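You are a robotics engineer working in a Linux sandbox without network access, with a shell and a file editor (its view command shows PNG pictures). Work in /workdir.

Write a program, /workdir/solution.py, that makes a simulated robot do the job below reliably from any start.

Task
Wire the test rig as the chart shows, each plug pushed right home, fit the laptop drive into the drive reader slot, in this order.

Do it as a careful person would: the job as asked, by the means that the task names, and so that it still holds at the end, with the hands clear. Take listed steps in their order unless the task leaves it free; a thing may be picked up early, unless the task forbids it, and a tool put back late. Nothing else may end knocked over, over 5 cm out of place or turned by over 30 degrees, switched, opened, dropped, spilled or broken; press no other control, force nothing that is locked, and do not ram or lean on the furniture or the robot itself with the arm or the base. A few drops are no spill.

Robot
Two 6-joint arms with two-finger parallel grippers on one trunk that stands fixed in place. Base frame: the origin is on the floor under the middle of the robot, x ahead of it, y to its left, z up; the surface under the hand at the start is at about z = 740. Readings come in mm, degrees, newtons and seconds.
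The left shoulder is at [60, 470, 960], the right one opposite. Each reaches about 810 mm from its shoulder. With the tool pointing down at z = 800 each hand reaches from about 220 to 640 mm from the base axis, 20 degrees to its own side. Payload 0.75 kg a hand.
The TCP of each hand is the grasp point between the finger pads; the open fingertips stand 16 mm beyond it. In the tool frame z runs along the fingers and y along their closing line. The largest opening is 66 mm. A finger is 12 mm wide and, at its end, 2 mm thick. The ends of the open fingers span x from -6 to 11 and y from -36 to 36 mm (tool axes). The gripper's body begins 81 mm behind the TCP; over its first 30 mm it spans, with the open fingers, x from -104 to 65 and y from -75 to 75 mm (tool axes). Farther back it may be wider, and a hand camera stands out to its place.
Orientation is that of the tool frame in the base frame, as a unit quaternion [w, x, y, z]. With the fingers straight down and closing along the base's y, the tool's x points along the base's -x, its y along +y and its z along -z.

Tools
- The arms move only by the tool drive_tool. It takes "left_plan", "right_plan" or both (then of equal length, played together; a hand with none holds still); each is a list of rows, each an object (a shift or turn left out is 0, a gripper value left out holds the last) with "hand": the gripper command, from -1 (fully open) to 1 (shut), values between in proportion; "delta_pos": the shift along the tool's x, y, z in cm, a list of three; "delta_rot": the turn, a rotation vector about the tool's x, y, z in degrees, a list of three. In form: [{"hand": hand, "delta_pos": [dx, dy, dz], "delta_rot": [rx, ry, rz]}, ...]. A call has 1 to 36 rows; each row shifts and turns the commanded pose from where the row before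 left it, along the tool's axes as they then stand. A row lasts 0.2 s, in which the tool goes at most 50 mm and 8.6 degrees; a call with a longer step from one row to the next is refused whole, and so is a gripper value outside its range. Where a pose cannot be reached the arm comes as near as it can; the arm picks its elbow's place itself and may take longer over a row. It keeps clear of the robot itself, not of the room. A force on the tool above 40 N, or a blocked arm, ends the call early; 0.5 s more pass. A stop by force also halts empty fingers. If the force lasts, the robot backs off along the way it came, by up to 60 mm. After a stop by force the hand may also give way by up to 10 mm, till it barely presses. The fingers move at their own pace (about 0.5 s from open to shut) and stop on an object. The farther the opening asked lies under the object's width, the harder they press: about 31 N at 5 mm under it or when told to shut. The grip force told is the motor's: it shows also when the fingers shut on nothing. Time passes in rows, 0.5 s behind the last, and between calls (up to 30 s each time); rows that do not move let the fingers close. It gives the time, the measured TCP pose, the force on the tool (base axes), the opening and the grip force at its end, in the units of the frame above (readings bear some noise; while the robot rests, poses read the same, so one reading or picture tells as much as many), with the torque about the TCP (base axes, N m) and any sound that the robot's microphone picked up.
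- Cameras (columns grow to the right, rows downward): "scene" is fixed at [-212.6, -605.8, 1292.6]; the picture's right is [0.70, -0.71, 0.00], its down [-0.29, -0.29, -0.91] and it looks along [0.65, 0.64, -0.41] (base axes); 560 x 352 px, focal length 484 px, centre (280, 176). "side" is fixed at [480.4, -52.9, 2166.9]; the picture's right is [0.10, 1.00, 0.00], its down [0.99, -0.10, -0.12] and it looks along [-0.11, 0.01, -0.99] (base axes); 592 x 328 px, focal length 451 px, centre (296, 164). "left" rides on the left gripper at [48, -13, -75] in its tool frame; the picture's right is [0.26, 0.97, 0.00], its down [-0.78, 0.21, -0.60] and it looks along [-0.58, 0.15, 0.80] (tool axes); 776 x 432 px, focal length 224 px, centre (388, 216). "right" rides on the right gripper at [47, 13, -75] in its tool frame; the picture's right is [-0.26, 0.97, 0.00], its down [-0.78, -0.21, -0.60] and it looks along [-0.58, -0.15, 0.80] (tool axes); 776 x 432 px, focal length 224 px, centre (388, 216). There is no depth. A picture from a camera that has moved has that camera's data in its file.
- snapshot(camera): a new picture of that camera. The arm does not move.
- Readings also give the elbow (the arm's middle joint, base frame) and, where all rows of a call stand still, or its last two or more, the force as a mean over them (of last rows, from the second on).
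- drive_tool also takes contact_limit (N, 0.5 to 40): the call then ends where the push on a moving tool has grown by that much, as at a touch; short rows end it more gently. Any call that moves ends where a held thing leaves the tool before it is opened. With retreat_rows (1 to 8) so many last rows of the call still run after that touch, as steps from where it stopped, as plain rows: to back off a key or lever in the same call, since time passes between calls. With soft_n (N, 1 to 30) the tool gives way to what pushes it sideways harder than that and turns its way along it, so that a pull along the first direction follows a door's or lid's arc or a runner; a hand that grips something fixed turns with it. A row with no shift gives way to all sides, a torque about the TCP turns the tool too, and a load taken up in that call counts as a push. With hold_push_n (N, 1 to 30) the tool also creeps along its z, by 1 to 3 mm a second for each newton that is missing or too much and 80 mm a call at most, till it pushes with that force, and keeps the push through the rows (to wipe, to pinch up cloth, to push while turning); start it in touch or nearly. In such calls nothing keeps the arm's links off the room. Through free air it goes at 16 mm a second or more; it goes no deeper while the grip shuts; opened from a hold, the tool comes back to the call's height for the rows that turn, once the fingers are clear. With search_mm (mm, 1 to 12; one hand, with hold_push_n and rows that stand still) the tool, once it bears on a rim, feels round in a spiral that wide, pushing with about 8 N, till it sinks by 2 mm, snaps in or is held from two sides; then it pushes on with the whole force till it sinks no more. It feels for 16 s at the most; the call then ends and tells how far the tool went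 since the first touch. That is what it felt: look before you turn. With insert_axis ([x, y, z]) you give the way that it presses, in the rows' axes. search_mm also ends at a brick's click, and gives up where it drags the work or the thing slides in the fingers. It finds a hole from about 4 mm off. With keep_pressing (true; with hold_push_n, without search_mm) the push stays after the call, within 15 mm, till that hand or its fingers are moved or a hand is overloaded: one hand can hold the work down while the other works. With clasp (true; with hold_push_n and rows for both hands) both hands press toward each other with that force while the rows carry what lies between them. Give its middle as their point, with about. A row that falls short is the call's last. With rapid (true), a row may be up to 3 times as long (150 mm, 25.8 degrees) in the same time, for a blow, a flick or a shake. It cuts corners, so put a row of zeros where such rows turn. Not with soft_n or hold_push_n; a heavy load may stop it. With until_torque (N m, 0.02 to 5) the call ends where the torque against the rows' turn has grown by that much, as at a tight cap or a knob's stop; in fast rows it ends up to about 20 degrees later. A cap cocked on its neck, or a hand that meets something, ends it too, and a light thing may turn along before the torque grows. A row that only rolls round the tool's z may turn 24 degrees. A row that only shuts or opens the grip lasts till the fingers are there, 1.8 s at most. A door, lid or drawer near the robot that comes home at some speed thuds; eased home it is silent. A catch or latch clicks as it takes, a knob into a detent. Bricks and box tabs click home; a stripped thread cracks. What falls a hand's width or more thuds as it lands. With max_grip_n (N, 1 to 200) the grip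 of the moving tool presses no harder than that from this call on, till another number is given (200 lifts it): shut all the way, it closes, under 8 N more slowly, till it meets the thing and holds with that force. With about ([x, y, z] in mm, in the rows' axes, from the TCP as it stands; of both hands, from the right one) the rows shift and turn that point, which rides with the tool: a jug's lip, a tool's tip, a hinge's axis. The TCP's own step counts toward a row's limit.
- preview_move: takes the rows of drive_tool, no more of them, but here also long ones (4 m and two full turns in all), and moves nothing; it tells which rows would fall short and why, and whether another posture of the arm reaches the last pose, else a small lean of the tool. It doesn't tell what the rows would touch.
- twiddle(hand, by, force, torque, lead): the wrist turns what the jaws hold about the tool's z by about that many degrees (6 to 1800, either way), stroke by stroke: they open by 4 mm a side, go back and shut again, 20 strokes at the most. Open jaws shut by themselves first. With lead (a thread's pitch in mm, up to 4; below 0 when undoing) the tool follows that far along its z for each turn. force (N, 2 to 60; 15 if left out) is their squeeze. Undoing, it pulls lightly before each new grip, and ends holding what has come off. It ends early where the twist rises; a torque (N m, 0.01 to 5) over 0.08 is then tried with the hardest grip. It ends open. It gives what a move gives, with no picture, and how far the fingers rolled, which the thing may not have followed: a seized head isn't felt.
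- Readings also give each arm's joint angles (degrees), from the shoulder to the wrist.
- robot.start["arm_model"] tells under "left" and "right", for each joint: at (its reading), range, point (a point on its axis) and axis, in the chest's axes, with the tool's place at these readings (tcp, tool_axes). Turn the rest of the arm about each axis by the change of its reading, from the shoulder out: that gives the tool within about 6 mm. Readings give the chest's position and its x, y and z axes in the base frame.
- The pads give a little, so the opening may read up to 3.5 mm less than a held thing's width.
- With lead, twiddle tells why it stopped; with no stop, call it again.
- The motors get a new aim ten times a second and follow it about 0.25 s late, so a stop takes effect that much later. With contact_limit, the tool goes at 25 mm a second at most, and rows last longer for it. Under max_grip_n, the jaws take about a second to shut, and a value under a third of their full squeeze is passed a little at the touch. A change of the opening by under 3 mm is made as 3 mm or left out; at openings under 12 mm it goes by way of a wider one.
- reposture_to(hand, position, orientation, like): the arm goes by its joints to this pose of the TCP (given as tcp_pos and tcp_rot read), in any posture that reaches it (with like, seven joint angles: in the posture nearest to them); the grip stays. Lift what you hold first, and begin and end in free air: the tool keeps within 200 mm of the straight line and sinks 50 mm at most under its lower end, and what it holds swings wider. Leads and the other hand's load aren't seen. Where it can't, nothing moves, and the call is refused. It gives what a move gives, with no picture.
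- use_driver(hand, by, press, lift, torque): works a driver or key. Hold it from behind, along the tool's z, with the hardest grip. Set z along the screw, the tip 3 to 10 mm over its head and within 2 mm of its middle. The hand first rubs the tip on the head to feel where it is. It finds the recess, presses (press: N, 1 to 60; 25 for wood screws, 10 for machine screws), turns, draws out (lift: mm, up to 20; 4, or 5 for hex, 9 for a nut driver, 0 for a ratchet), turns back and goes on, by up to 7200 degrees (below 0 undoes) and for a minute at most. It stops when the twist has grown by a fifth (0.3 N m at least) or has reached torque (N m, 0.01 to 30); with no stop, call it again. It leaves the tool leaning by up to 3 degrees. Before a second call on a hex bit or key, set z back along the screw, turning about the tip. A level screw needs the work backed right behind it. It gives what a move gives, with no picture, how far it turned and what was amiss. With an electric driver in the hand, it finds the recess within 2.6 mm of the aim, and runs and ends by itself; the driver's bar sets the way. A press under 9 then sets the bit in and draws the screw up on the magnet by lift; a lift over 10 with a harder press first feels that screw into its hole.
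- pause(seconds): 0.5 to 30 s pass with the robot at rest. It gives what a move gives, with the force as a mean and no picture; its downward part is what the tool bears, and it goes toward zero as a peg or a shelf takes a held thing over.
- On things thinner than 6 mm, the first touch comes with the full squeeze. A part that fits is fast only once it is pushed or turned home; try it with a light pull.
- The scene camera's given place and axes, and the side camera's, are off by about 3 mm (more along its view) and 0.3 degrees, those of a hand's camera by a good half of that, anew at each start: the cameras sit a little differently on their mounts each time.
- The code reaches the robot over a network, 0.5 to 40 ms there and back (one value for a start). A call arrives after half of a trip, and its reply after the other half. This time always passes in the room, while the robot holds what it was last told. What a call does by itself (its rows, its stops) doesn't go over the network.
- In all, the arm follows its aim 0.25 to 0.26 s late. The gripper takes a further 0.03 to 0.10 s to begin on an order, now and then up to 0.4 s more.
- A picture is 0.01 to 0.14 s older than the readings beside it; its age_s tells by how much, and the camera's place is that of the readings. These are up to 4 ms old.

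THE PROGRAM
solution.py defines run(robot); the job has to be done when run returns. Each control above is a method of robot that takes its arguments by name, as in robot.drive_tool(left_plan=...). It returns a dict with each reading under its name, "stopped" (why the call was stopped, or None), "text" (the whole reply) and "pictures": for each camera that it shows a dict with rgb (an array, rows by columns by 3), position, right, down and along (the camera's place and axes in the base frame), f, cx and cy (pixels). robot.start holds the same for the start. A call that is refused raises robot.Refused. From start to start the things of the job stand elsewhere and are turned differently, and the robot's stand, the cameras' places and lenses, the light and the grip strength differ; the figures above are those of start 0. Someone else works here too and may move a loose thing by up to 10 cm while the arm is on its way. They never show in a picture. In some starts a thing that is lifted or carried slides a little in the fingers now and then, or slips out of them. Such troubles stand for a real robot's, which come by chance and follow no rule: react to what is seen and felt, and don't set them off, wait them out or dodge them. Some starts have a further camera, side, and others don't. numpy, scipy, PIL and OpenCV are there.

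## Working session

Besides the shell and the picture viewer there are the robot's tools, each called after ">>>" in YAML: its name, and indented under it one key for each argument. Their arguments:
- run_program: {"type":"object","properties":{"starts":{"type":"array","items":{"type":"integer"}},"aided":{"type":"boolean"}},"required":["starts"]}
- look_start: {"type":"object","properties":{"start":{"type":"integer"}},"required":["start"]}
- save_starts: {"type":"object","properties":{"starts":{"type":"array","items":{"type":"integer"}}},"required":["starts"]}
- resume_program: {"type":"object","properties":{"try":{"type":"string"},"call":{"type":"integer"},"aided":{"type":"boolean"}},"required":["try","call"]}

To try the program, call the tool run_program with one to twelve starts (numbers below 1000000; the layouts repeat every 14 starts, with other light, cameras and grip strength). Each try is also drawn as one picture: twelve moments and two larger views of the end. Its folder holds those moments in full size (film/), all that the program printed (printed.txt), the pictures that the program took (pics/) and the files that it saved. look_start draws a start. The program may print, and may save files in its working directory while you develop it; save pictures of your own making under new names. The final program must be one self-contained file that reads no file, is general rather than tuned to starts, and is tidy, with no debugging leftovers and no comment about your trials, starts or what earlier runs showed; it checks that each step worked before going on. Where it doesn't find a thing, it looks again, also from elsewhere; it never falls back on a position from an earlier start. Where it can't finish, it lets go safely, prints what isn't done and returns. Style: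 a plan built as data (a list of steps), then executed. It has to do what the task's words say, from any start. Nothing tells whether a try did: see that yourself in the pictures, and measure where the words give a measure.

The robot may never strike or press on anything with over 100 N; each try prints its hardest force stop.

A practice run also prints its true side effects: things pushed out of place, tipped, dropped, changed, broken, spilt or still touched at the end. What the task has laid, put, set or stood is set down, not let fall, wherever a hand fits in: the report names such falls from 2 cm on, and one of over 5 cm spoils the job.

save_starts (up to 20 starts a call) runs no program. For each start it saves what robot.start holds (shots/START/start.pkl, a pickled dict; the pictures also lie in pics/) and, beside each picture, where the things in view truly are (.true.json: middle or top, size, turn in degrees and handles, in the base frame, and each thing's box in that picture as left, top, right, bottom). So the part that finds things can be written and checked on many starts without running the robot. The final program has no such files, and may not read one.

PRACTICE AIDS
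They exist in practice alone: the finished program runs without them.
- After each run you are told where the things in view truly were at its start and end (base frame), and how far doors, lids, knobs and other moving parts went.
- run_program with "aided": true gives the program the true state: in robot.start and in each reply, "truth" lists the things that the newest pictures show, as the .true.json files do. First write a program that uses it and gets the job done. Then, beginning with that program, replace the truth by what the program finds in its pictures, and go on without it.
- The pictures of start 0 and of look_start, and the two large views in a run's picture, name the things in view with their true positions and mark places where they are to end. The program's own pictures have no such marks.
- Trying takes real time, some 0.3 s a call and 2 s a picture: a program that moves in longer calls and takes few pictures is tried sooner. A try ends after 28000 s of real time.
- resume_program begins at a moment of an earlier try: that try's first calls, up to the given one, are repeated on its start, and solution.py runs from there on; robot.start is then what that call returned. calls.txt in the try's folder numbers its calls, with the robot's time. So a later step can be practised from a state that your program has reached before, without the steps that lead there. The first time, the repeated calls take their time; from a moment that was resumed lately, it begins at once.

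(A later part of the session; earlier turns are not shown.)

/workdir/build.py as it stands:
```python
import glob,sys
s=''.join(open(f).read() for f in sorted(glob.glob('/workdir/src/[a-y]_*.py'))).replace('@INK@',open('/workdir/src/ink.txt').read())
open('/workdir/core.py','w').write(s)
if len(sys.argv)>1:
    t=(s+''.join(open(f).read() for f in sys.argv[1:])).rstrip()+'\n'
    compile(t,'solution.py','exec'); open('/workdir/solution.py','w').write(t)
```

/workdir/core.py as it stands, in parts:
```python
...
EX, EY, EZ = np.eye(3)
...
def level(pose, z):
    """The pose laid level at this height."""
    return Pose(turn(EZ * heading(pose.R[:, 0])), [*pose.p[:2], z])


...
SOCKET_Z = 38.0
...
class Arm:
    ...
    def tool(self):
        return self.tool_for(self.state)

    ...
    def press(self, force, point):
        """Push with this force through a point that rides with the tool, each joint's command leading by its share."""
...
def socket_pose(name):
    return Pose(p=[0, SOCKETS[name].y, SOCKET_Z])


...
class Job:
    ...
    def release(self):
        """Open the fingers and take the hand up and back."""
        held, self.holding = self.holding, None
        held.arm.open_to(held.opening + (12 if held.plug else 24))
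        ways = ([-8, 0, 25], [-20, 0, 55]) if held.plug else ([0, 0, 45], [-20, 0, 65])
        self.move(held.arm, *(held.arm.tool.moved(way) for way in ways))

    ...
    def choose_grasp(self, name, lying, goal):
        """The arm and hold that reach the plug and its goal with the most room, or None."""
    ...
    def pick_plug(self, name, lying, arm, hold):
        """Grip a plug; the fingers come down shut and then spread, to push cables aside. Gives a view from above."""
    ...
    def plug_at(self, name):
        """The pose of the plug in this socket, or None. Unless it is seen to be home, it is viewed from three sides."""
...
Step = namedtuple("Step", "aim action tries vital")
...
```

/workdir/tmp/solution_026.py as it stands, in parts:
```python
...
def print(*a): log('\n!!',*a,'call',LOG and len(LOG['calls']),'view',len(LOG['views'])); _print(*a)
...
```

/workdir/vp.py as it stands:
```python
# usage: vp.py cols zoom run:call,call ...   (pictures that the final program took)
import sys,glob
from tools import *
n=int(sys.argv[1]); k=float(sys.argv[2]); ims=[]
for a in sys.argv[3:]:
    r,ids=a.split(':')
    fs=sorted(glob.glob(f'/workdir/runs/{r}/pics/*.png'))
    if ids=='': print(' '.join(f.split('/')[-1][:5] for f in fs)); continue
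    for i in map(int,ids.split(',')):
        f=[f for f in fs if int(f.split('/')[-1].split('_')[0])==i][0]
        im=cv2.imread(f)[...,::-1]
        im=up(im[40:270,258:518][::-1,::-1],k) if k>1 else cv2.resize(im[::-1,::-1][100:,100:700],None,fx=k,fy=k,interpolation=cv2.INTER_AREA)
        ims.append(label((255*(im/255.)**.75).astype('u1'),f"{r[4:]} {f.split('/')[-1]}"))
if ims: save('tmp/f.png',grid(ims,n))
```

```bash
cd /workdir; cp solution.py tmp/solution_035.py; python vp.py 1 1 035_start166: 035_start160: 035_start157:; head -5 runs/035_start166/calls.txt; tail -3 runs/035_start166/calls.txt
```

```text
000_l 000_r 000_s 000_s 004_r 006_r 009_r 010_l 014_l 016_l 019_l 021_l 024_l 028_r 030_r 033_r 035_r 038_r 040_r 045_r 054_r 058_r 077_r 079_r 084_r 094_r 097_r 115_r 118_r 120_r 125_r 133_r 135_r 138_r 156_l 158_l 162_r 166_r 179_l 181_l 185_l 195_l 197_l 201_l 217_r 220_r 224_r 232_r 235_r 253_l 256_l 260_l 266_l 268_l 272_l 295_l 298_l 315_l 317_l 319_l 321_l 324_l 326_l 328_l 332_l 340_l 343_l 357_l 360_l 362_l 364_l 368_l 376_l 380_l 393_l 395_l 397_l 399_l 403_r 405_r 407_r 409_r 411_l 414_r 418_r 420_r 428_l 430_l 443_l
000_l 000_r 000_s 000_s 004_r 006_r 009_r 010_l 014_l 016_l 019_l 021_l 024_l 028_r 030_r 033_r 035_r 038_r 040_r 045_r 053_r 057_r 059_r 063_r 083_r 085_r 090_r 101_l 104_l 108_l 115_l 119_l 135_l 137_l 142_l 149_l 152_l 168_l 170_l 174_l 181_l 184_l 202_l 204_l 209_l 216_l 220_l 238_r 240_r 245_r 251_r 254_r 269_r 273_r 287_r 289_r 293_r 301_r 304_r 325_r 328_r 347_l 351_r 355_r 366_l 370_r 385_l 388_r 392_r 400_r 402_r 405_r 418_r 420_r 423_r 439_l 441_l 443_l 445_l 448_r 450_r 452_r 454_r 456_l 460_r 463_r 465_r 475_l 477_l 490_l
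000_l 000_r 000_s 000_s 004_r 006_r 009_r 010_l 014_l 016_l 019_l 021_l 024_l 028_r 030_r 033_r 035_r 038_r 040_r 045_r 053_r 057_r 077_r 081_r 097_r 099_r 104_r 115_r 118_r 136_r 139_r 143_r 152_r 156_r 173_r 175_r 179_r 188_r 192_r 208_l 210_l 215_l 221_l 223_l 227_l 242_l 245_l 258_l 261_l 276_l 278_l 283_l 291_l 294_l 310_l 313_l 317_l 320_l 333_l 335_l 339_l 349_l 351_l 354_l 369_l 371_l 375_l 383_l 386_l 401_l 403_l 405_l 407_l 410_r 412_r 414_r 416_r 419_l 422_r 425_r 427_r 438_l 440_l 452_l
1 4.4 s drive_tool
2 8.3 s drive_tool
3 8.3 s snapshot
4 11.5 s drive_tool
5 11.6 s snapshot
395 664.9 s snapshot
396 669.5 s drive_tool
397 674.5 s drive_tool
```

View /workdir/runs/035_start166/film.png

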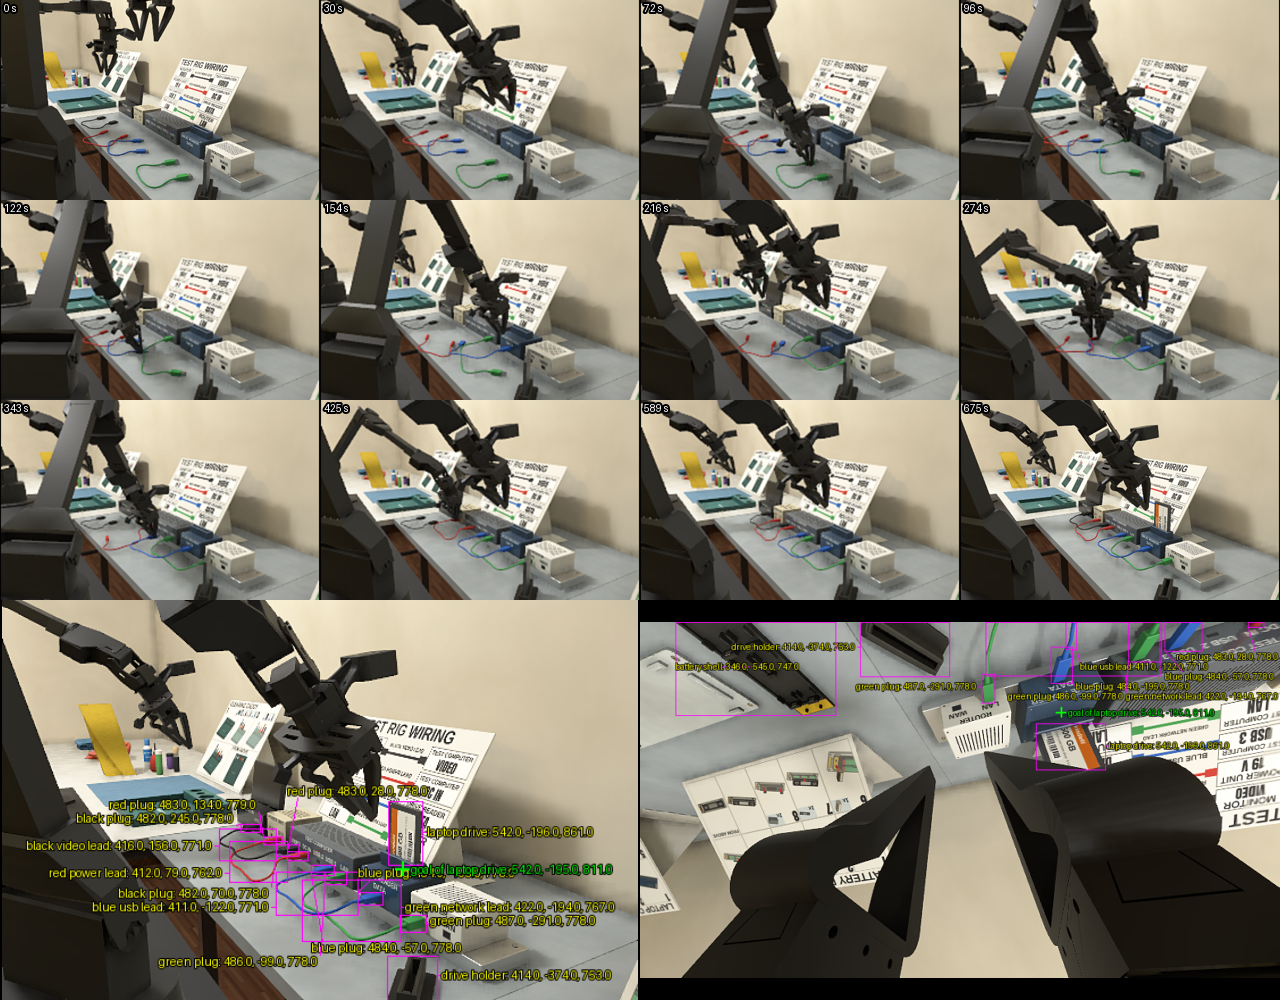

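```bash
cd /workdir && python vp.py 4 1.5 035_start166:393,395,397,399 035_start157:401,403,405,407 035_start160:439,441,443,445
```

```text
(no output)
```

View /workdir/tmp/f.png

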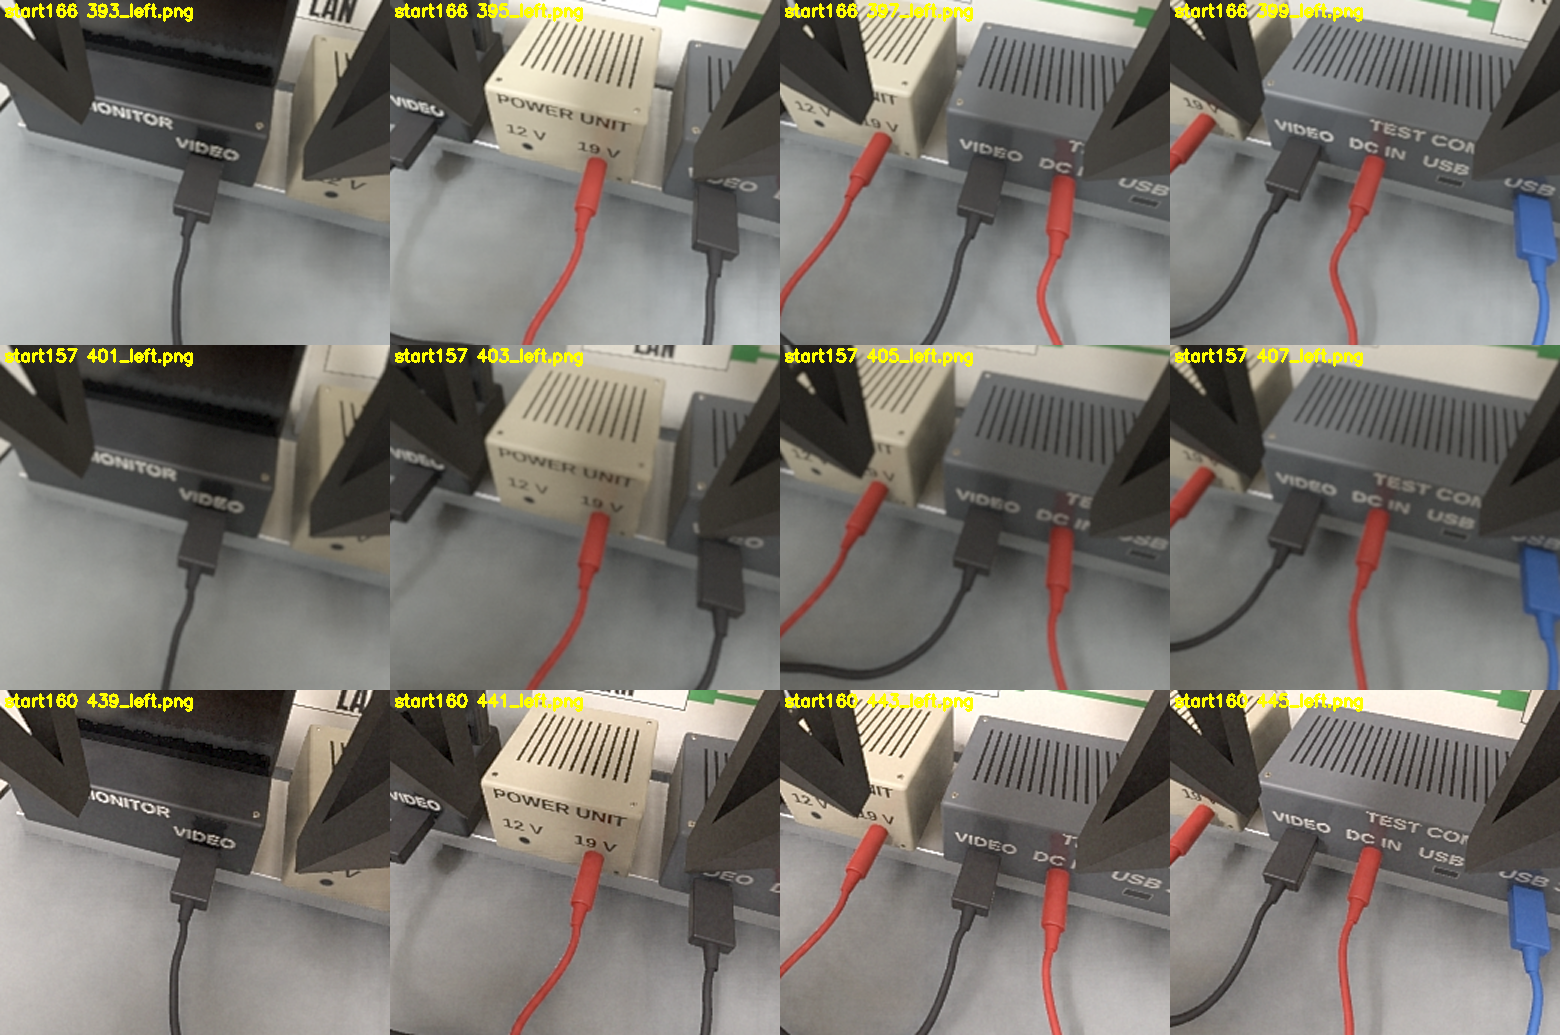

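>>> save_starts:
  starts: [166,157]

```text
shots/166: start.pkl, pics/000_scene.true.json, pics/000_right.true.json, pics/000_left.true.json, pics/000_side.true.json
shots/157: start.pkl, pics/000_scene.true.json, pics/000_right.true.json, pics/000_left.true.json, pics/000_side.true.json
```

```bash
cd /workdir && cat src/t_resume.txt; python vp.py 4 1.5 035_start166:179,181,185,195,197,201,217,220,224,253,256,260,266,268,272,295
```

```text
_plan=make_plan
def make_plan(job):
    def pre():
        job.wired={n for n in sorted(COLOUR,key=lambda n:-SOCKETS[n].y) if job.plug_at(n)}
        log('prewired',sorted(SOCKETS[n].y for n in job.wired))
    p=_plan(job); return p[:1]+[Step('pre',pre,1,True)]+p[1:]
```

View /workdir/tmp/f.png

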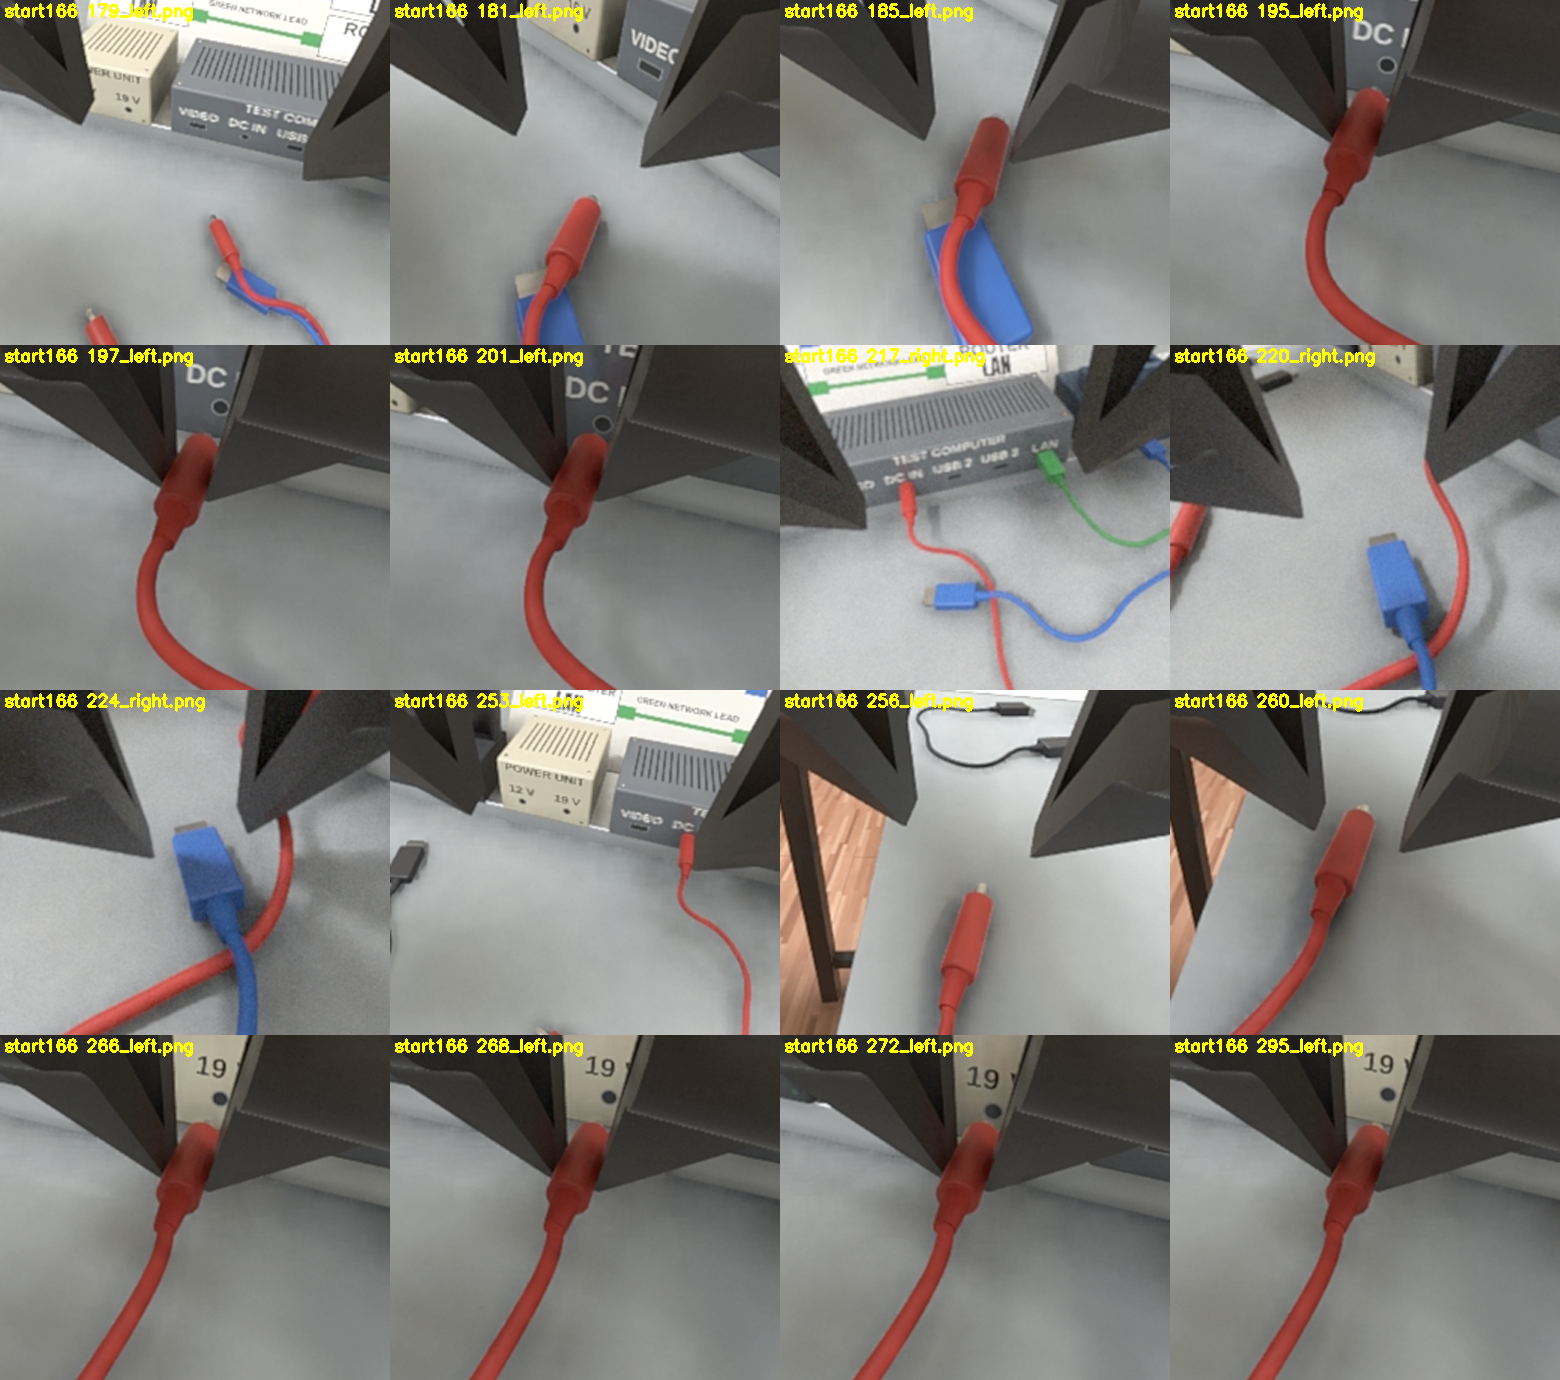

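```bash
cd /workdir && cat > src/v_latch.txt <<'EOF'

_plan=make_plan
def make_plan(job):
    def test():
        for name in (("test computer", "DC IN"), ("power unit", "19 V")):
            pose=job.plug_at(name); lying=level(pose,SOCKET_Z)
            grasp=job.choose_grasp(name,lying,socket_pose(name)); job.attempts[name]=9
            job.pick_plug(name,lying,*grasp)
            arm,plug=job.holding.arm,job.holding.plug; nose=job.holding.pose(EX*plug.nose)
            print(name,'gripped',arm.heard)
            for f in (6,12,18,24,0.1,-3,-6,-9,-12,-16,-20,-24):
                arm.press(EX*f,nose); print('  ',f,r1(arm.tool(nose)[0]),repr(arm.heard),arm.stopped)
                if arm.tool(nose)[0]<3: break
            job.release()
    p=_plan(job); return p[:1]+[Step('test',test,1,True)]
EOF
python build.py src/y_dbg.txt src/v_latch.txt && python -c "import solution; print('ok')"
```

```text
ok
```

>>> resume_program:
  try: "035_start166"
  call: 397

```text
start 166: the program ran to its end; ended at 775 s after 62 calls; force stops 1, the hardest at 40 N; side effects: none; picture: runs/037_start166/film.png
truly, at the start (base frame, mm): black video lead middle [344.0, 281.0, 743.0]; black plug middle [406.0, 343.0, 745.0], turned -76.0 degrees; black plug middle [428.0, 254.0, 745.0], turned -76.0 degrees; red power lead middle [308.0, 85.0, 742.0]; red plug middle [355.0, 155.0, 746.0], turned -68.0 degrees; red plug middle [400.0, 71.0, 746.0], turned -69.0 degrees; blue usb lead middle [343.0, 0.0, 744.0]; blue plug middle [425.0, 13.0, 745.0], turned -116.0 degrees; blue plug middle [396.0, -75.0, 745.0], turned -115.0 degrees; green network lead middle [349.0, -221.0, 743.0]; green plug middle [434.0, -191.0, 746.0], turned -101.0 degrees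; green plug middle [415.0, -281.0, 746.0], turned -101.0 degrees; laptop drive middle [414.0, -374.0, 795.0], turned -138.0 degrees; drive reader slot top [542.0, -195.0, 811.0], turned -90.0 degrees; drive holder middle [414.0, -374.0, 753.0], turned -138.0 degrees; wiring chart middle [696.0, 38.0, 873.0], turned -94.0 degrees
truly, at the end (base frame, mm): black video lead middle [415.0, 156.0, 772.0]; black plug middle [482.0, 245.0, 778.0], turned -90.0 degrees; black plug middle [482.0, 70.0, 778.0], turned -91.0 degrees; red power lead middle [391.0, 90.0, 743.0]; red plug middle [463.0, 131.0, 746.0], turned -95.0 degrees; red plug middle [462.0, 19.0, 747.0], turned -126.0 degrees; blue usb lead middle [411.0, -122.0, 771.0]; blue plug middle [484.0, -57.0, 778.0], turned -90.0 degrees; blue plug middle [484.0, -195.0, 778.0], turned -90.0 degrees; green network lead middle [422.0, -194.0, 767.0]; green plug middle [486.0, -99.0, 778.0], turned -89.0 degrees; green plug middle [487.0, -291.0, 778.0], turned -90.0 degrees; laptop drive middle [542.0, -196.0, 861.0], turned -91.0 degrees; drive reader slot top [542.0, -195.0, 811.0], turned -90.0 degrees; drive holder middle [414.0, -374.0, 753.0], turned -138.0 degrees; battery shell middle [346.0, -545.0, 747.0], turned -2.0 degrees
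('test computer', 'DC IN') gripped 
   6 9.6 '' None
   12 9.8 '' None
   18 9.9 '' None
   24 10.1 '' None
   0.1 9.8 '' None
   -3 9.6 '' None
   -6 9.5 '' None
   -9 9.4 '' None
   -12 8.1 '' None
   -16 -11.7 'pop' None
('power unit', '19 V') gripped 
   6 10.1 '' None
   12 10.4 '' None
   18 10.5 '' None
   24 11.0 '' None
   0.1 10.6 '' None
   -3 10.4 '' None
   -6 10.2 '' None
   -9 9.8 '' None
   -12 6.6 '' None
   -16 -7.4 'pop' None
Not done: the black lead in the monitor's VIDEO socket
Not done: the black lead in the test computer's VIDEO socket
Not done: the red lead in the power unit's 19 V socket
Not done: the red lead in the test computer's DC IN socket
Not done: the blue lead in the test computer's USB 3 socket
Not done: the blue lead in the drive reader's DATA socket
Not done: the green lead in the test computer's LAN socket
Not done: the green lead in the router's LAN socket
Not done: the drive in the reader's slot
```

>>> run_program:
  starts: [152,168,169,171,172,173,174,176,178,179,180,181]

```text
start 152: the program ran to its end; ended at 716 s after 403 calls; force stops 1, the hardest at 40 N; side effects: none; picture: runs/038_start152/film.png
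truly, at the start (base frame, mm): black video lead middle [344.0, 281.0, 743.0]; black plug middle [406.0, 343.0, 745.0], turned -76.0 degrees; black plug middle [428.0, 254.0, 745.0], turned -76.0 degrees; red power lead middle [308.0, 85.0, 742.0]; red plug middle [355.0, 155.0, 746.0], turned -68.0 degrees; red plug middle [400.0, 71.0, 746.0], turned -69.0 degrees; blue usb lead middle [343.0, 0.0, 744.0]; blue plug middle [425.0, 13.0, 745.0], turned -116.0 degrees; blue plug middle [396.0, -75.0, 745.0], turned -115.0 degrees; green network lead middle [349.0, -221.0, 743.0]; green plug middle [434.0, -191.0, 746.0], turned -101.0 degrees; green plug middle [415.0, -281.0, 746.0], turned -101.0 degrees; laptop drive middle [414.0, -374.0, 795.0], turned -138.0 degrees; drive reader slot top [542.0, -195.0, 811.0], turned -90.0 degrees; drive holder middle [414.0, -374.0, 753.0], turned -138.0 degrees; wiring chart middle [696.0, 38.0, 873.0], turned -94.0 degrees
truly, at the end (base frame, mm): black video lead middle [416.0, 156.0, 769.0]; black plug middle [482.0, 245.0, 778.0], turned -90.0 degrees; black plug middle [482.0, 70.0, 778.0], turned -90.0 degrees; red power lead middle [407.0, 77.0, 768.0]; red plug middle [483.0, 134.0, 779.0], turned -89.0 degrees; red plug middle [483.0, 26.0, 778.0], turned -88.0 degrees; blue usb lead middle [412.0, -125.0, 767.0]; blue plug middle [484.0, -57.0, 778.0], turned -90.0 degrees; blue plug middle [484.0, -195.0, 778.0], turned -90.0 degrees; green network lead middle [421.0, -194.0, 770.0]; green plug middle [487.0, -99.0, 778.0], turned -90.0 degrees; green plug middle [487.0, -291.0, 778.0], turned -90.0 degrees; laptop drive middle [541.0, -196.0, 861.0], turned -90.0 degrees; drive reader slot top [542.0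, -195.0, 811.0], turned -90.0 degrees; drive holder middle [414.0, -374.0, 753.0], turned -138.0 degrees; battery shell middle [346.0, -545.0, 747.0], turned -2.0 degrees
test move [-0.7, -0.1, 2.3, -0.4, -0.5, 0.6] [47.3, 41.8, 78.1, 28.4, 55.2, -81.4] [0.4, 0.7, 3.3]
test move [3.4, 2.3, 5.0, 0.1, -1.1, 0.4] [47.2, 41.9, 77.5, 28.3, 54.9, -81.4] [2.6, 2.5, 2.9]

start 168: the program ran to its end; ended at 640 s after 384 calls; force stops 2, the hardest at 40 N; side effects: none; picture: runs/038_start168/film.png
truly, at the start (base frame, mm): black video lead middle [388.0, 305.0, 743.0]; black plug middle [475.0, 318.0, 745.0], turned -113.0 degrees; black plug middle [439.0, 233.0, 745.0], turned -113.0 degrees; red power lead middle [358.0, 151.0, 743.0]; red plug middle [446.0, 156.0, 746.0], turned -118.0 degrees; red plug middle [403.0, 75.0, 746.0], turned -118.0 degrees; blue usb lead middle [376.0, -166.0, 743.0]; blue plug middle [457.0, -129.0, 745.0], turned -94.0 degrees; blue plug middle [446.0, -215.0, 745.0], turned -94.0 degrees; green network lead middle [381.0, -209.0, 744.0]; green plug middle [466.0, -178.0, 746.0], turned -100.0 degrees; green plug middle [447.0, -268.0, 746.0], turned -100.0 degrees; laptop drive middle [448.0, -382.0, 795.0], turned -103.0 degrees; drive reader slot top [542.0, -195.0, 811.0], turned -90.0 degrees; wiring chart middle [696.0, 27.0, 873.0], turned -94.0 degrees; drive holder middle [448.0, -382.0, 753.0], turned -103.0 degrees
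truly, at the end (base frame, mm): black video lead middle [415.0, 158.0, 772.0]; black plug middle [482.0, 245.0, 778.0], turned -89.0 degrees; black plug middle [482.0, 70.0, 778.0], turned -91.0 degrees; red power lead middle [409.0, 81.0, 769.0]; red plug middle [484.0, 27.0, 778.0], turned -90.0 degrees; blue usb lead middle [412.0, -126.0, 767.0]; blue plug middle [483.0, -58.0, 778.0], turned -88.0 degrees; blue plug middle [483.0, -195.0, 778.0], turned -91.0 degrees; green network lead middle [420.0, -194.0, 771.0]; green plug middle [486.0, -99.0, 778.0], turned -89.0 degrees; green plug middle [486.0, -290.0, 779.0], turned -91.0 degrees; laptop drive middle [541.0, -196.0, 861.0], turned -91.0 degrees; drive reader slot top [542.0, -195.0, 811.0], turned -90.0 degrees; drive holder middle [448.0, -382.0, 753.0], turned -104.0 degrees; battery shell middle [346.0, -545.0, 747.0], turned -2.0 degrees; caddy middle [417.0, 625.0, 755.0], turned -90.0 degrees

start 169: the program ran to its end; ended at 667 s after 401 calls; force stops 2, the hardest at 40 N; side effects: none; picture: runs/038_start169/film.png
truly, at the start (base frame, mm): black video lead middle [376.0, 249.0, 743.0]; black plug middle [464.0, 254.0, 745.0], turned -118.0 degrees; black plug middle [420.0, 173.0, 745.0], turned -118.0 degrees; red power lead middle [325.0, 9.0, 743.0]; red plug middle [387.0, 71.0, 746.0], turned -76.0 degrees; red plug middle [409.0, -18.0, 746.0], turned -76.0 degrees; blue usb lead middle [378.0, -242.0, 743.0]; blue plug middle [427.0, -170.0, 745.0], turned -66.0 degrees; blue plug middle [465.0, -254.0, 745.0], turned -66.0 degrees; green network lead middle [317.0, -312.0, 743.0]; green plug middle [396.0, -269.0, 747.0], turned -92.0 degrees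; green plug middle [393.0, -361.0, 746.0], turned -92.0 degrees; laptop drive middle [401.0, -512.0, 795.0], turned -142.0 degrees; drive reader slot top [542.0, -295.0, 811.0], turned -90.0 degrees; drive holder middle [401.0, -512.0, 753.0], turned -142.0 degrees; battery shell middle [346.0, -645.0, 747.0], turned -2.0 degrees
truly, at the end (base frame, mm): black video lead middle [415.0, 56.0, 771.0]; black plug middle [482.0, 145.0, 778.0], turned -90.0 degrees; black plug middle [482.0, -31.0, 778.0], turned -91.0 degrees; red power lead middle [409.0, -18.0, 770.0]; red plug middle [483.0, 34.0, 779.0], turned -91.0 degrees; red plug middle [484.0, -73.0, 778.0], turned -91.0 degrees; blue usb lead middle [413.0, -227.0, 765.0]; blue plug middle [484.0, -157.0, 778.0], turned -90.0 degrees; blue plug middle [484.0, -295.0, 778.0], turned -90.0 degrees; green network lead middle [421.0, -295.0, 769.0]; green plug middle [486.0, -199.0, 778.0], turned -90.0 degrees; green plug middle [486.0, -391.0, 778.0], turned -90.0 degrees; laptop drive middle [542.0, -296.0, 861.0], turned -90.0 degrees; drive reader slot top [542.0, -295.0, 811.0], turned -90.0 degrees; drive holder middle [401.0, -512.0, 753.0], turned -143.0 degrees; caddy middle [417.0, 525.0, 755.0], turned -90.0 degrees
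Trouble with plug 6 of 8: a cable lies across a blue plug

start 171: the program ran to its end; ended at 576 s after 339 calls; force stops 1, the hardest at 40 N; side effects: none; picture: runs/038_start171/film.png
truly, at the start (base frame, mm): black video lead middle [378.0, 200.0, 743.0]; black plug middle [430.0, 243.0, 745.0], turned -64.0 degrees; black plug middle [471.0, 160.0, 745.0], turned -64.0 degrees; red power lead middle [295.0, 96.0, 741.0]; red plug middle [357.0, 158.0, 746.0], turned -76.0 degrees; red plug middle [379.0, 70.0, 746.0], turned -76.0 degrees; blue usb lead middle [331.0, -32.0, 743.0]; blue plug middle [409.0, 7.0, 745.0], turned -95.0 degrees; blue plug middle [402.0, -85.0, 745.0], turned -95.0 degrees; green network lead middle [319.0, -212.0, 743.0]; green plug middle [405.0, -189.0, 746.0], turned -106.0 degrees; green plug middle [380.0, -278.0, 746.0], turned -106.0 degrees; laptop drive middle [455.0, -375.0, 795.0], turned -140.0 degrees; drive reader slot top [541.0, -195.0, 811.0], turned -90.0 degrees; drive holder middle [455.0, -375.0, 753.0], turned -140.0 degrees; wiring chart middle [718.0, -9.0, 873.0], turned -86.0 degrees
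truly, at the end (base frame, mm): black video lead middle [419.0, 169.0, 765.0]; black plug middle [482.0, 245.0, 778.0], turned -90.0 degrees; black plug middle [482.0, 69.0, 778.0], turned -90.0 degrees; red power lead middle [409.0, 80.0, 769.0]; red plug middle [484.0, 134.0, 778.0], turned -90.0 degrees; red plug middle [484.0, 27.0, 778.0], turned -89.0 degrees; blue usb lead middle [415.0, -130.0, 769.0]; blue plug middle [484.0, -57.0, 778.0], turned -90.0 degrees; blue plug middle [483.0, -195.0, 777.0], turned -90.0 degrees; green network lead middle [420.0, -191.0, 769.0]; green plug middle [486.0, -99.0, 778.0], turned -89.0 degrees; green plug middle [487.0, -291.0, 778.0], turned -90.0 degrees; laptop drive middle [541.0, -196.0, 861.0], turned -91.0 degrees; drive reader slot top [541.0, -195.0, 811.0], turned -90.0 degrees; drive holder middle [455.0, -375.0, 753.0], turned -140.0 degrees; battery shell middle [346.0, -545.0, 747.0], turned -2.0 degrees

start 172: the program ran to its end; ended at 634 s after 374 calls; force stops 1, the hardest at 40 N; side effects: none; picture: runs/038_start172/film.png
truly, at the start (base frame, mm): black video lead middle [329.0, 288.0, 743.0]; black plug middle [411.0, 319.0, 745.0], turned -101.0 degrees; black plug middle [393.0, 229.0, 745.0], turned -101.0 degrees; red power lead middle [351.0, 98.0, 743.0]; red plug middle [428.0, 142.0, 746.0], turned -92.0 degrees; red plug middle [425.0, 50.0, 746.0], turned -92.0 degrees; blue usb lead middle [366.0, -73.0, 743.0]; blue plug middle [439.0, -22.0, 745.0], turned -87.0 degrees; blue plug middle [444.0, -114.0, 745.0], turned -87.0 degrees; green network lead middle [345.0, -213.0, 743.0]; green plug middle [435.0, -212.0, 746.0], turned -120.0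 degrees; green plug middle [388.0, -291.0, 746.0], turned -120.0 degrees; laptop drive middle [435.0, -405.0, 795.0], turned -126.0 degrees; drive reader slot top [541.0, -195.0, 811.0], turned -90.0 degrees; drive holder middle [435.0, -405.0, 753.0], turned -126.0 degrees; wiring chart middle [722.0, -72.0, 873.0], turned -86.0 degrees
truly, at the end (base frame, mm): black video lead middle [415.0, 156.0, 768.0]; black plug middle [482.0, 245.0, 778.0], turned -90.0 degrees; black plug middle [482.0, 70.0, 777.0], turned -91.0 degrees; red power lead middle [410.0, 81.0, 767.0]; red plug middle [484.0, 134.0, 779.0], turned -90.0 degrees; red plug middle [484.0, 27.0, 778.0], turned -90.0 degrees; blue usb lead middle [412.0, -126.0, 769.0]; blue plug middle [483.0, -57.0, 777.0], turned -90.0 degrees; blue plug middle [483.0, -195.0, 778.0], turned -90.0 degrees; green network lead middle [422.0, -195.0, 767.0]; green plug middle [487.0, -99.0, 778.0], turned -90.0 degrees; green plug middle [487.0, -291.0, 778.0], turned -90.0 degrees; laptop drive middle [541.0, -196.0, 861.0], turned -90.0 degrees; drive reader slot top [541.0, -195.0, 811.0], turned -90.0 degrees; drive holder middle [435.0, -404.0, 753.0], turned -126.0 degrees; battery shell middle [346.0, -545.0, 747.0], turned -2.0 degrees

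start 173: the program ran to its end; ended at 542 s after 324 calls; force stops 1, the hardest at 40 N; side effects: none; picture: runs/038_start173/film.png
truly, at the start (base frame, mm): black video lead middle [387.0, 192.0, 743.0]; black plug middle [453.0, 249.0, 745.0], turned -81.0 degrees; black plug middle [468.0, 158.0, 745.0], turned -81.0 degrees; red power lead middle [304.0, 137.0, 742.0]; red plug middle [390.0, 157.0, 746.0], turned -108.0 degrees; red plug middle [362.0, 70.0, 746.0], turned -108.0 degrees; blue usb lead middle [339.0, -50.0, 743.0]; blue plug middle [411.0, 1.0, 745.0], turned -86.0 degrees; blue plug middle [417.0, -91.0, 745.0], turned -86.0 degrees; green network lead middle [332.0, -230.0, 743.0]; green plug middle [380.0, -155.0, 746.0], turned -63.0 degrees; green plug middle [421.0, -237.0, 746.0], turned -63.0 degrees; laptop drive middle [421.0, -399.0, 795.0], turned -125.0 degrees; drive reader slot top [541.0, -195.0, 811.0], turned -90.0 degrees; drive holder middle [421.0, -399.0, 753.0], turned -125.0 degrees
truly, at the end (base frame, mm): black video lead middle [417.0, 156.0, 768.0]; black plug middle [483.0, 245.0, 778.0], turned -90.0 degrees; black plug middle [483.0, 69.0, 778.0], turned -90.0 degrees; red power lead middle [409.0, 80.0, 770.0]; red plug middle [484.0, 134.0, 778.0], turned -90.0 degrees; red plug middle [484.0, 27.0, 778.0], turned -90.0 degrees; blue usb lead middle [412.0, -124.0, 767.0]; blue plug middle [484.0, -57.0, 778.0], turned -90.0 degrees; blue plug middle [484.0, -195.0, 778.0], turned -90.0 degrees; green network lead middle [421.0, -195.0, 770.0]; green plug middle [486.0, -99.0, 778.0], turned -90.0 degrees; green plug middle [487.0, -291.0, 778.0], turned -90.0 degrees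; laptop drive middle [541.0, -196.0, 861.0], turned -91.0 degrees; drive reader slot top [541.0, -195.0, 811.0], turned -90.0 degrees; drive holder middle [420.0, -399.0, 753.0], turned -125.0 degrees; battery shell middle [346.0, -545.0, 747.0], turned -2.0 degrees

start 174: the program ran to its end; ended at 617 s after 363 calls; force stops 1, the hardest at 40 N; side effects: none; picture: runs/038_start174/film.png
truly, at the start (base frame, mm): black video lead middle [354.0, 210.0, 743.0]; black plug middle [409.0, 279.0, 745.0], turned -70.0 degrees; black plug middle [441.0, 193.0, 745.0], turned -70.0 degrees; red power lead middle [401.0, 30.0, 743.0]; red plug middle [478.0, 73.0, 746.0], turned -92.0 degrees; red plug middle [474.0, -19.0, 746.0], turned -92.0 degrees; blue usb lead middle [353.0, 2.0, 744.0]; blue plug middle [439.0, 20.0, 745.0], turned -109.0 degrees; blue plug middle [408.0, -66.0, 745.0], turned -110.0 degrees; green network lead middle [339.0, -220.0, 743.0]; green plug middle [398.0, -152.0, 746.0], turned -72.0 degrees; green plug middle [427.0, -239.0, 746.0], turned -72.0 degrees; laptop drive middle [428.0, -371.0, 795.0], turned -111.0 degrees; drive reader slot top [541.0, -195.0, 811.0], turned -90.0 degrees; wiring chart middle [704.0, 14.0, 873.0], turned -92.0 degrees; drive holder middle [428.0, -371.0, 753.0], turned -111.0 degrees
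truly, at the end (base frame, mm): black video lead middle [416.0, 156.0, 772.0]; black plug middle [482.0, 245.0, 779.0], turned -90.0 degrees; black plug middle [482.0, 69.0, 778.0], turned -91.0 degrees; red power lead middle [410.0, 78.0, 764.0]; red plug middle [484.0, 134.0, 778.0], turned -89.0 degrees; red plug middle [484.0, 27.0, 778.0], turned -89.0 degrees; blue usb lead middle [411.0, -126.0, 770.0]; blue plug middle [483.0, -57.0, 779.0], turned -89.0 degrees; blue plug middle [483.0, -195.0, 778.0], turned -91.0 degrees; green network lead middle [421.0, -194.0, 767.0]; green plug middle [486.0, -99.0, 778.0], turned -90.0 degrees; green plug middle [486.0, -290.0, 778.0], turned -91.0 degrees; laptop drive middle [541.0, -196.0, 861.0], turned -90.0 degrees; drive reader slot top [541.0, -195.0, 811.0], turned -90.0 degrees; drive holder middle [428.0, -371.0, 753.0], turned -111.0 degrees; battery shell middle [346.0, -545.0, 747.0], turned -2.0 degrees
Trouble with plug 7 of 8: something lay in the way beside a blue plug

start 176: the program ran to its end; ended at 731 s after 428 calls; force stops 2, the hardest at 40 N; side effects: none; picture: runs/038_start176/film.png
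truly, at the start (base frame, mm): black video lead middle [352.0, 322.0, 743.0]; black plug middle [436.0, 348.0, 745.0], turned -104.0 degrees; black plug middle [413.0, 259.0, 745.0], turned -104.0 degrees; red power lead middle [351.0, 55.0, 743.0]; red plug middle [419.0, 112.0, 746.0], turned -81.0 degrees; red plug middle [433.0, 21.0, 746.0], turned -81.0 degrees; blue usb lead middle [334.0, -108.0, 744.0]; blue plug middle [419.0, -47.0, 745.0], turned -76.0 degrees; blue plug middle [399.0, -163.0, 749.0], turned -94.0 degrees; green network lead middle [360.0, -187.0, 743.0]; green plug middle [457.0, -187.0, 746.0], turned -117.0 degrees; green plug middle [391.0, -272.0, 746.0], turned -127.0 degrees; laptop drive middle [400.0, -390.0, 795.0], turned -144.0 degrees; drive reader slot top [541.0, -195.0, 811.0], turned -90.0 degrees; drive holder middle [400.0, -390.0, 753.0], turned -144.0 degrees
truly, at the end (base frame, mm): black video lead middle [424.0, 147.0, 767.0]; black plug middle [482.0, 69.0, 778.0], turned -90.0 degrees; black plug middle [482.0, 245.0, 778.0], turned -90.0 degrees; red power lead middle [411.0, 80.0, 764.0]; red plug middle [484.0, 134.0, 778.0], turned -90.0 degrees; red plug middle [484.0, 27.0, 779.0], turned -91.0 degrees; blue usb lead middle [415.0, -130.0, 769.0]; blue plug middle [484.0, -57.0, 778.0], turned -90.0 degrees; blue plug middle [484.0, -195.0, 778.0], turned -90.0 degrees; green network lead middle [420.0, -191.0, 770.0]; green plug middle [487.0, -99.0, 778.0], turned -90.0 degrees; green plug middle [486.0, -291.0, 778.0], turned -91.0 degrees; laptop drive middle [541.0, -195.0, 861.0], turned -90.0 degrees; drive reader slot top [541.0, -195.0, 811.0], turned -90.0 degrees; drive holder middle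 [400.0, -390.0, 753.0], turned -144.0 degrees; battery shell middle [346.0, -545.0, 747.0], turned -2.0 degrees

start 178: the program ran to its end; ended at 564 s after 337 calls; force stops 2, the hardest at 40 N; side effects: none; picture: runs/038_start178/film.png
truly, at the start (base frame, mm): black video lead middle [384.0, 248.0, 743.0]; black plug middle [469.0, 267.0, 745.0], turned -109.0 degrees; black plug middle [440.0, 180.0, 745.0], turned -109.0 degrees; red power lead middle [328.0, 80.0, 743.0]; red plug middle [396.0, 135.0, 746.0], turned -83.0 degrees; red plug middle [408.0, 44.0, 746.0], turned -83.0 degrees; blue usb lead middle [395.0, -40.0, 743.0]; blue plug middle [473.0, 2.0, 745.0], turned -93.0 degrees; blue plug middle [467.0, -90.0, 745.0], turned -93.0 degrees; green network lead middle [297.0, -183.0, 742.0]; green plug middle [380.0, -150.0, 746.0], turned -99.0 degrees; green plug middle [366.0, -241.0, 746.0], turned -99.0 degrees; laptop drive middle [437.0, -380.0, 795.0], turned -97.0 degrees; drive reader slot top [542.0, -195.0, 811.0], turned -90.0 degrees; drive holder middle [437.0, -380.0, 753.0], turned -97.0 degrees; wiring chart middle [699.0, -115.0, 873.0], turned -85.0 degrees
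truly, at the end (base frame, mm): black video lead middle [416.0, 156.0, 771.0]; black plug middle [482.0, 245.0, 778.0], turned -90.0 degrees; black plug middle [482.0, 69.0, 778.0], turned -90.0 degrees; red power lead middle [409.0, 80.0, 768.0]; red plug middle [484.0, 134.0, 778.0], turned -89.0 degrees; red plug middle [484.0, 27.0, 778.0], turned -90.0 degrees; blue usb lead middle [412.0, -126.0, 771.0]; blue plug middle [484.0, -57.0, 778.0], turned -90.0 degrees; blue plug middle [484.0, -195.0, 778.0], turned -90.0 degrees; green network lead middle [422.0, -197.0, 767.0]; green plug middle [487.0, -99.0, 778.0], turned -90.0 degrees; green plug middle [487.0, -291.0, 778.0], turned -90.0 degrees; laptop drive middle [541.0, -196.0, 861.0], turned -91.0 degrees; drive reader slot top [542.0, -195.0, 811.0], turned -90.0 degrees; drive holder middle [437.0, -380.0, 753.0], turned -97.0 degrees; battery shell middle [346.0, -545.0, 747.0], turned -2.0 degrees

start 179: the program ran to its end; ended at 548 s after 330 calls; force stops 1, the hardest at 40 N; side effects: none; picture: runs/038_start179/film.png
truly, at the start (base frame, mm): black video lead middle [317.0, 227.0, 744.0]; black plug middle [359.0, 303.0, 745.0], turned -61.0 degrees; black plug middle [405.0, 224.0, 746.0], turned -61.0 degrees; red power lead middle [358.0, 151.0, 743.0]; red plug middle [443.0, 174.0, 746.0], turned -107.0 degrees; red plug middle [417.0, 85.0, 746.0], turned -107.0 degrees; blue usb lead middle [389.0, -50.0, 743.0]; blue plug middle [477.0, -43.0, 745.0], turned -117.0 degrees; blue plug middle [435.0, -125.0, 745.0], turned -117.0 degrees; green network lead middle [387.0, -283.0, 743.0]; green plug middle [454.0, -224.0, 746.0], turned -79.0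 degrees; green plug middle [471.0, -314.0, 746.0], turned -79.0 degrees; laptop drive middle [406.0, -394.0, 795.0], turned -118.0 degrees; drive reader slot top [541.0, -195.0, 811.0], turned -90.0 degrees; drive holder middle [406.0, -394.0, 753.0], turned -118.0 degrees
truly, at the end (base frame, mm): black video lead middle [416.0, 159.0, 771.0]; black plug middle [482.0, 245.0, 778.0], turned -90.0 degrees; black plug middle [482.0, 70.0, 778.0], turned -91.0 degrees; red power lead middle [409.0, 80.0, 768.0]; red plug middle [484.0, 134.0, 778.0], turned -90.0 degrees; red plug middle [484.0, 27.0, 778.0], turned -90.0 degrees; blue usb lead middle [411.0, -124.0, 765.0]; blue plug middle [484.0, -57.0, 778.0], turned -90.0 degrees; blue plug middle [483.0, -194.0, 776.0], turned -92.0 degrees; green network lead middle [421.0, -197.0, 769.0]; green plug middle [487.0, -99.0, 778.0], turned -90.0 degrees; green plug middle [487.0, -291.0, 778.0], turned -90.0 degrees; laptop drive middle [541.0, -196.0, 861.0], turned -90.0 degrees; drive reader slot top [541.0, -195.0, 811.0], turned -90.0 degrees; drive holder middle [405.0, -394.0, 753.0], turned -118.0 degrees; battery shell middle [346.0, -545.0, 747.0], turned -2.0 degrees

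start 180: the program ran to its end; ended at 695 s after 408 calls; force stops 1, the hardest at 40 N; side effects: none; picture: runs/038_start180/film.png
truly, at the start (base frame, mm): black video lead middle [344.0, 280.0, 743.0]; black plug middle [406.0, 343.0, 745.0], turned -76.0 degrees; black plug middle [428.0, 254.0, 745.0], turned -76.0 degrees; red power lead middle [308.0, 84.0, 742.0]; red plug middle [355.0, 155.0, 746.0], turned -68.0 degrees; red plug middle [400.0, 71.0, 746.0], turned -69.0 degrees; blue usb lead middle [343.0, 0.0, 744.0]; blue plug middle [425.0, 13.0, 745.0], turned -116.0 degrees; blue plug middle [396.0, -75.0, 745.0], turned -115.0 degrees; green network lead middle [349.0, -221.0, 743.0]; green plug middle [434.0, -191.0, 746.0], turned -102.0 degrees; green plug middle [415.0, -282.0, 746.0], turned -101.0 degrees; laptop drive middle [414.0, -374.0, 795.0], turned -138.0 degrees; drive reader slot top [541.0, -195.0, 811.0], turned -90.0 degrees; drive holder middle [414.0, -374.0, 753.0], turned -138.0 degrees
truly, at the end (base frame, mm): black video lead middle [416.0, 157.0, 771.0]; black plug middle [482.0, 245.0, 778.0], turned -90.0 degrees; black plug middle [482.0, 70.0, 778.0], turned -92.0 degrees; red power lead middle [410.0, 79.0, 767.0]; red plug middle [484.0, 134.0, 778.0], turned -90.0 degrees; red plug middle [484.0, 27.0, 777.0], turned -90.0 degrees; blue usb lead middle [415.0, -131.0, 768.0]; blue plug middle [483.0, -58.0, 778.0], turned -88.0 degrees; blue plug middle [483.0, -195.0, 778.0], turned -90.0 degrees; green network lead middle [419.0, -191.0, 768.0]; green plug middle [486.0, -99.0, 778.0], turned -89.0 degrees; green plug middle [486.0, -291.0, 778.0], turned -91.0 degrees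; laptop drive middle [541.0, -196.0, 861.0], turned -90.0 degrees; drive reader slot top [541.0, -195.0, 811.0], turned -90.0 degrees; drive holder middle [413.0, -375.0, 753.0], turned -138.0 degrees; battery shell middle [346.0, -545.0, 747.0], turned -2.0 degrees
Trouble with plug 7 of 8: something lay in the way beside a blue plug

start 181: the program ran to its end; ended at 661 s after 401 calls; force stops 1, the hardest at 40 N; side effects: none; picture: runs/038_start181/film.png
truly, at the start (base frame, mm): black video lead middle [387.0, 317.0, 743.0]; black plug middle [475.0, 322.0, 745.0], turned -118.0 degrees; black plug middle [432.0, 241.0, 745.0], turned -118.0 degrees; red power lead middle [376.0, 83.0, 743.0]; red plug middle [432.0, 151.0, 746.0], turned -71.0 degrees; red plug middle [462.0, 64.0, 746.0], turned -71.0 degrees; blue usb lead middle [355.0, -5.0, 744.0]; blue plug middle [442.0, 7.0, 746.0], turned -114.0 degrees; blue plug middle [404.0, -80.0, 745.0], turned -116.0 degrees; green network lead middle [389.0, -181.0, 743.0]; green plug middle [477.0, -172.0, 746.0], turned -116.0 degrees; green plug middle [440.0, -255.0, 746.0], turned -115.0 degrees; laptop drive middle [438.0, -401.0, 795.0], turned -145.0 degrees; drive reader slot top [542.0, -195.0, 811.0], turned -90.0 degrees; wiring chart middle [704.0, -78.0, 873.0], turned -88.0 degrees; drive holder middle [438.0, -401.0, 753.0], turned -145.0 degrees
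truly, at the end (base frame, mm): black video lead middle [416.0, 156.0, 771.0]; black plug middle [482.0, 245.0, 778.0], turned -90.0 degrees; black plug middle [482.0, 70.0, 778.0], turned -90.0 degrees; red power lead middle [410.0, 81.0, 767.0]; red plug middle [484.0, 134.0, 778.0], turned -90.0 degrees; red plug middle [484.0, 27.0, 778.0], turned -90.0 degrees; blue usb lead middle [416.0, -128.0, 770.0]; blue plug middle [484.0, -57.0, 778.0], turned -90.0 degrees; blue plug middle [484.0, -195.0, 778.0], turned -90.0 degrees; green network lead middle [421.0, -191.0, 770.0]; green plug middle [487.0, -99.0, 778.0], turned -90.0 degrees; green plug middle [487.0, -291.0, 778.0], turned -90.0 degrees; laptop drive middle [542.0, -195.0, 861.0], turned -91.0 degrees; drive reader slot top [542.0, -195.0, 811.0], turned -90.0 degrees; drive holder middle [437.0, -401.0, 753.0], turned -145.0 degrees; battery shell middle [346.0, -545.0, 747.0], turned -2.0 degrees
Trouble with plug 3 of 8: a plug has slid too far in the fingers
```

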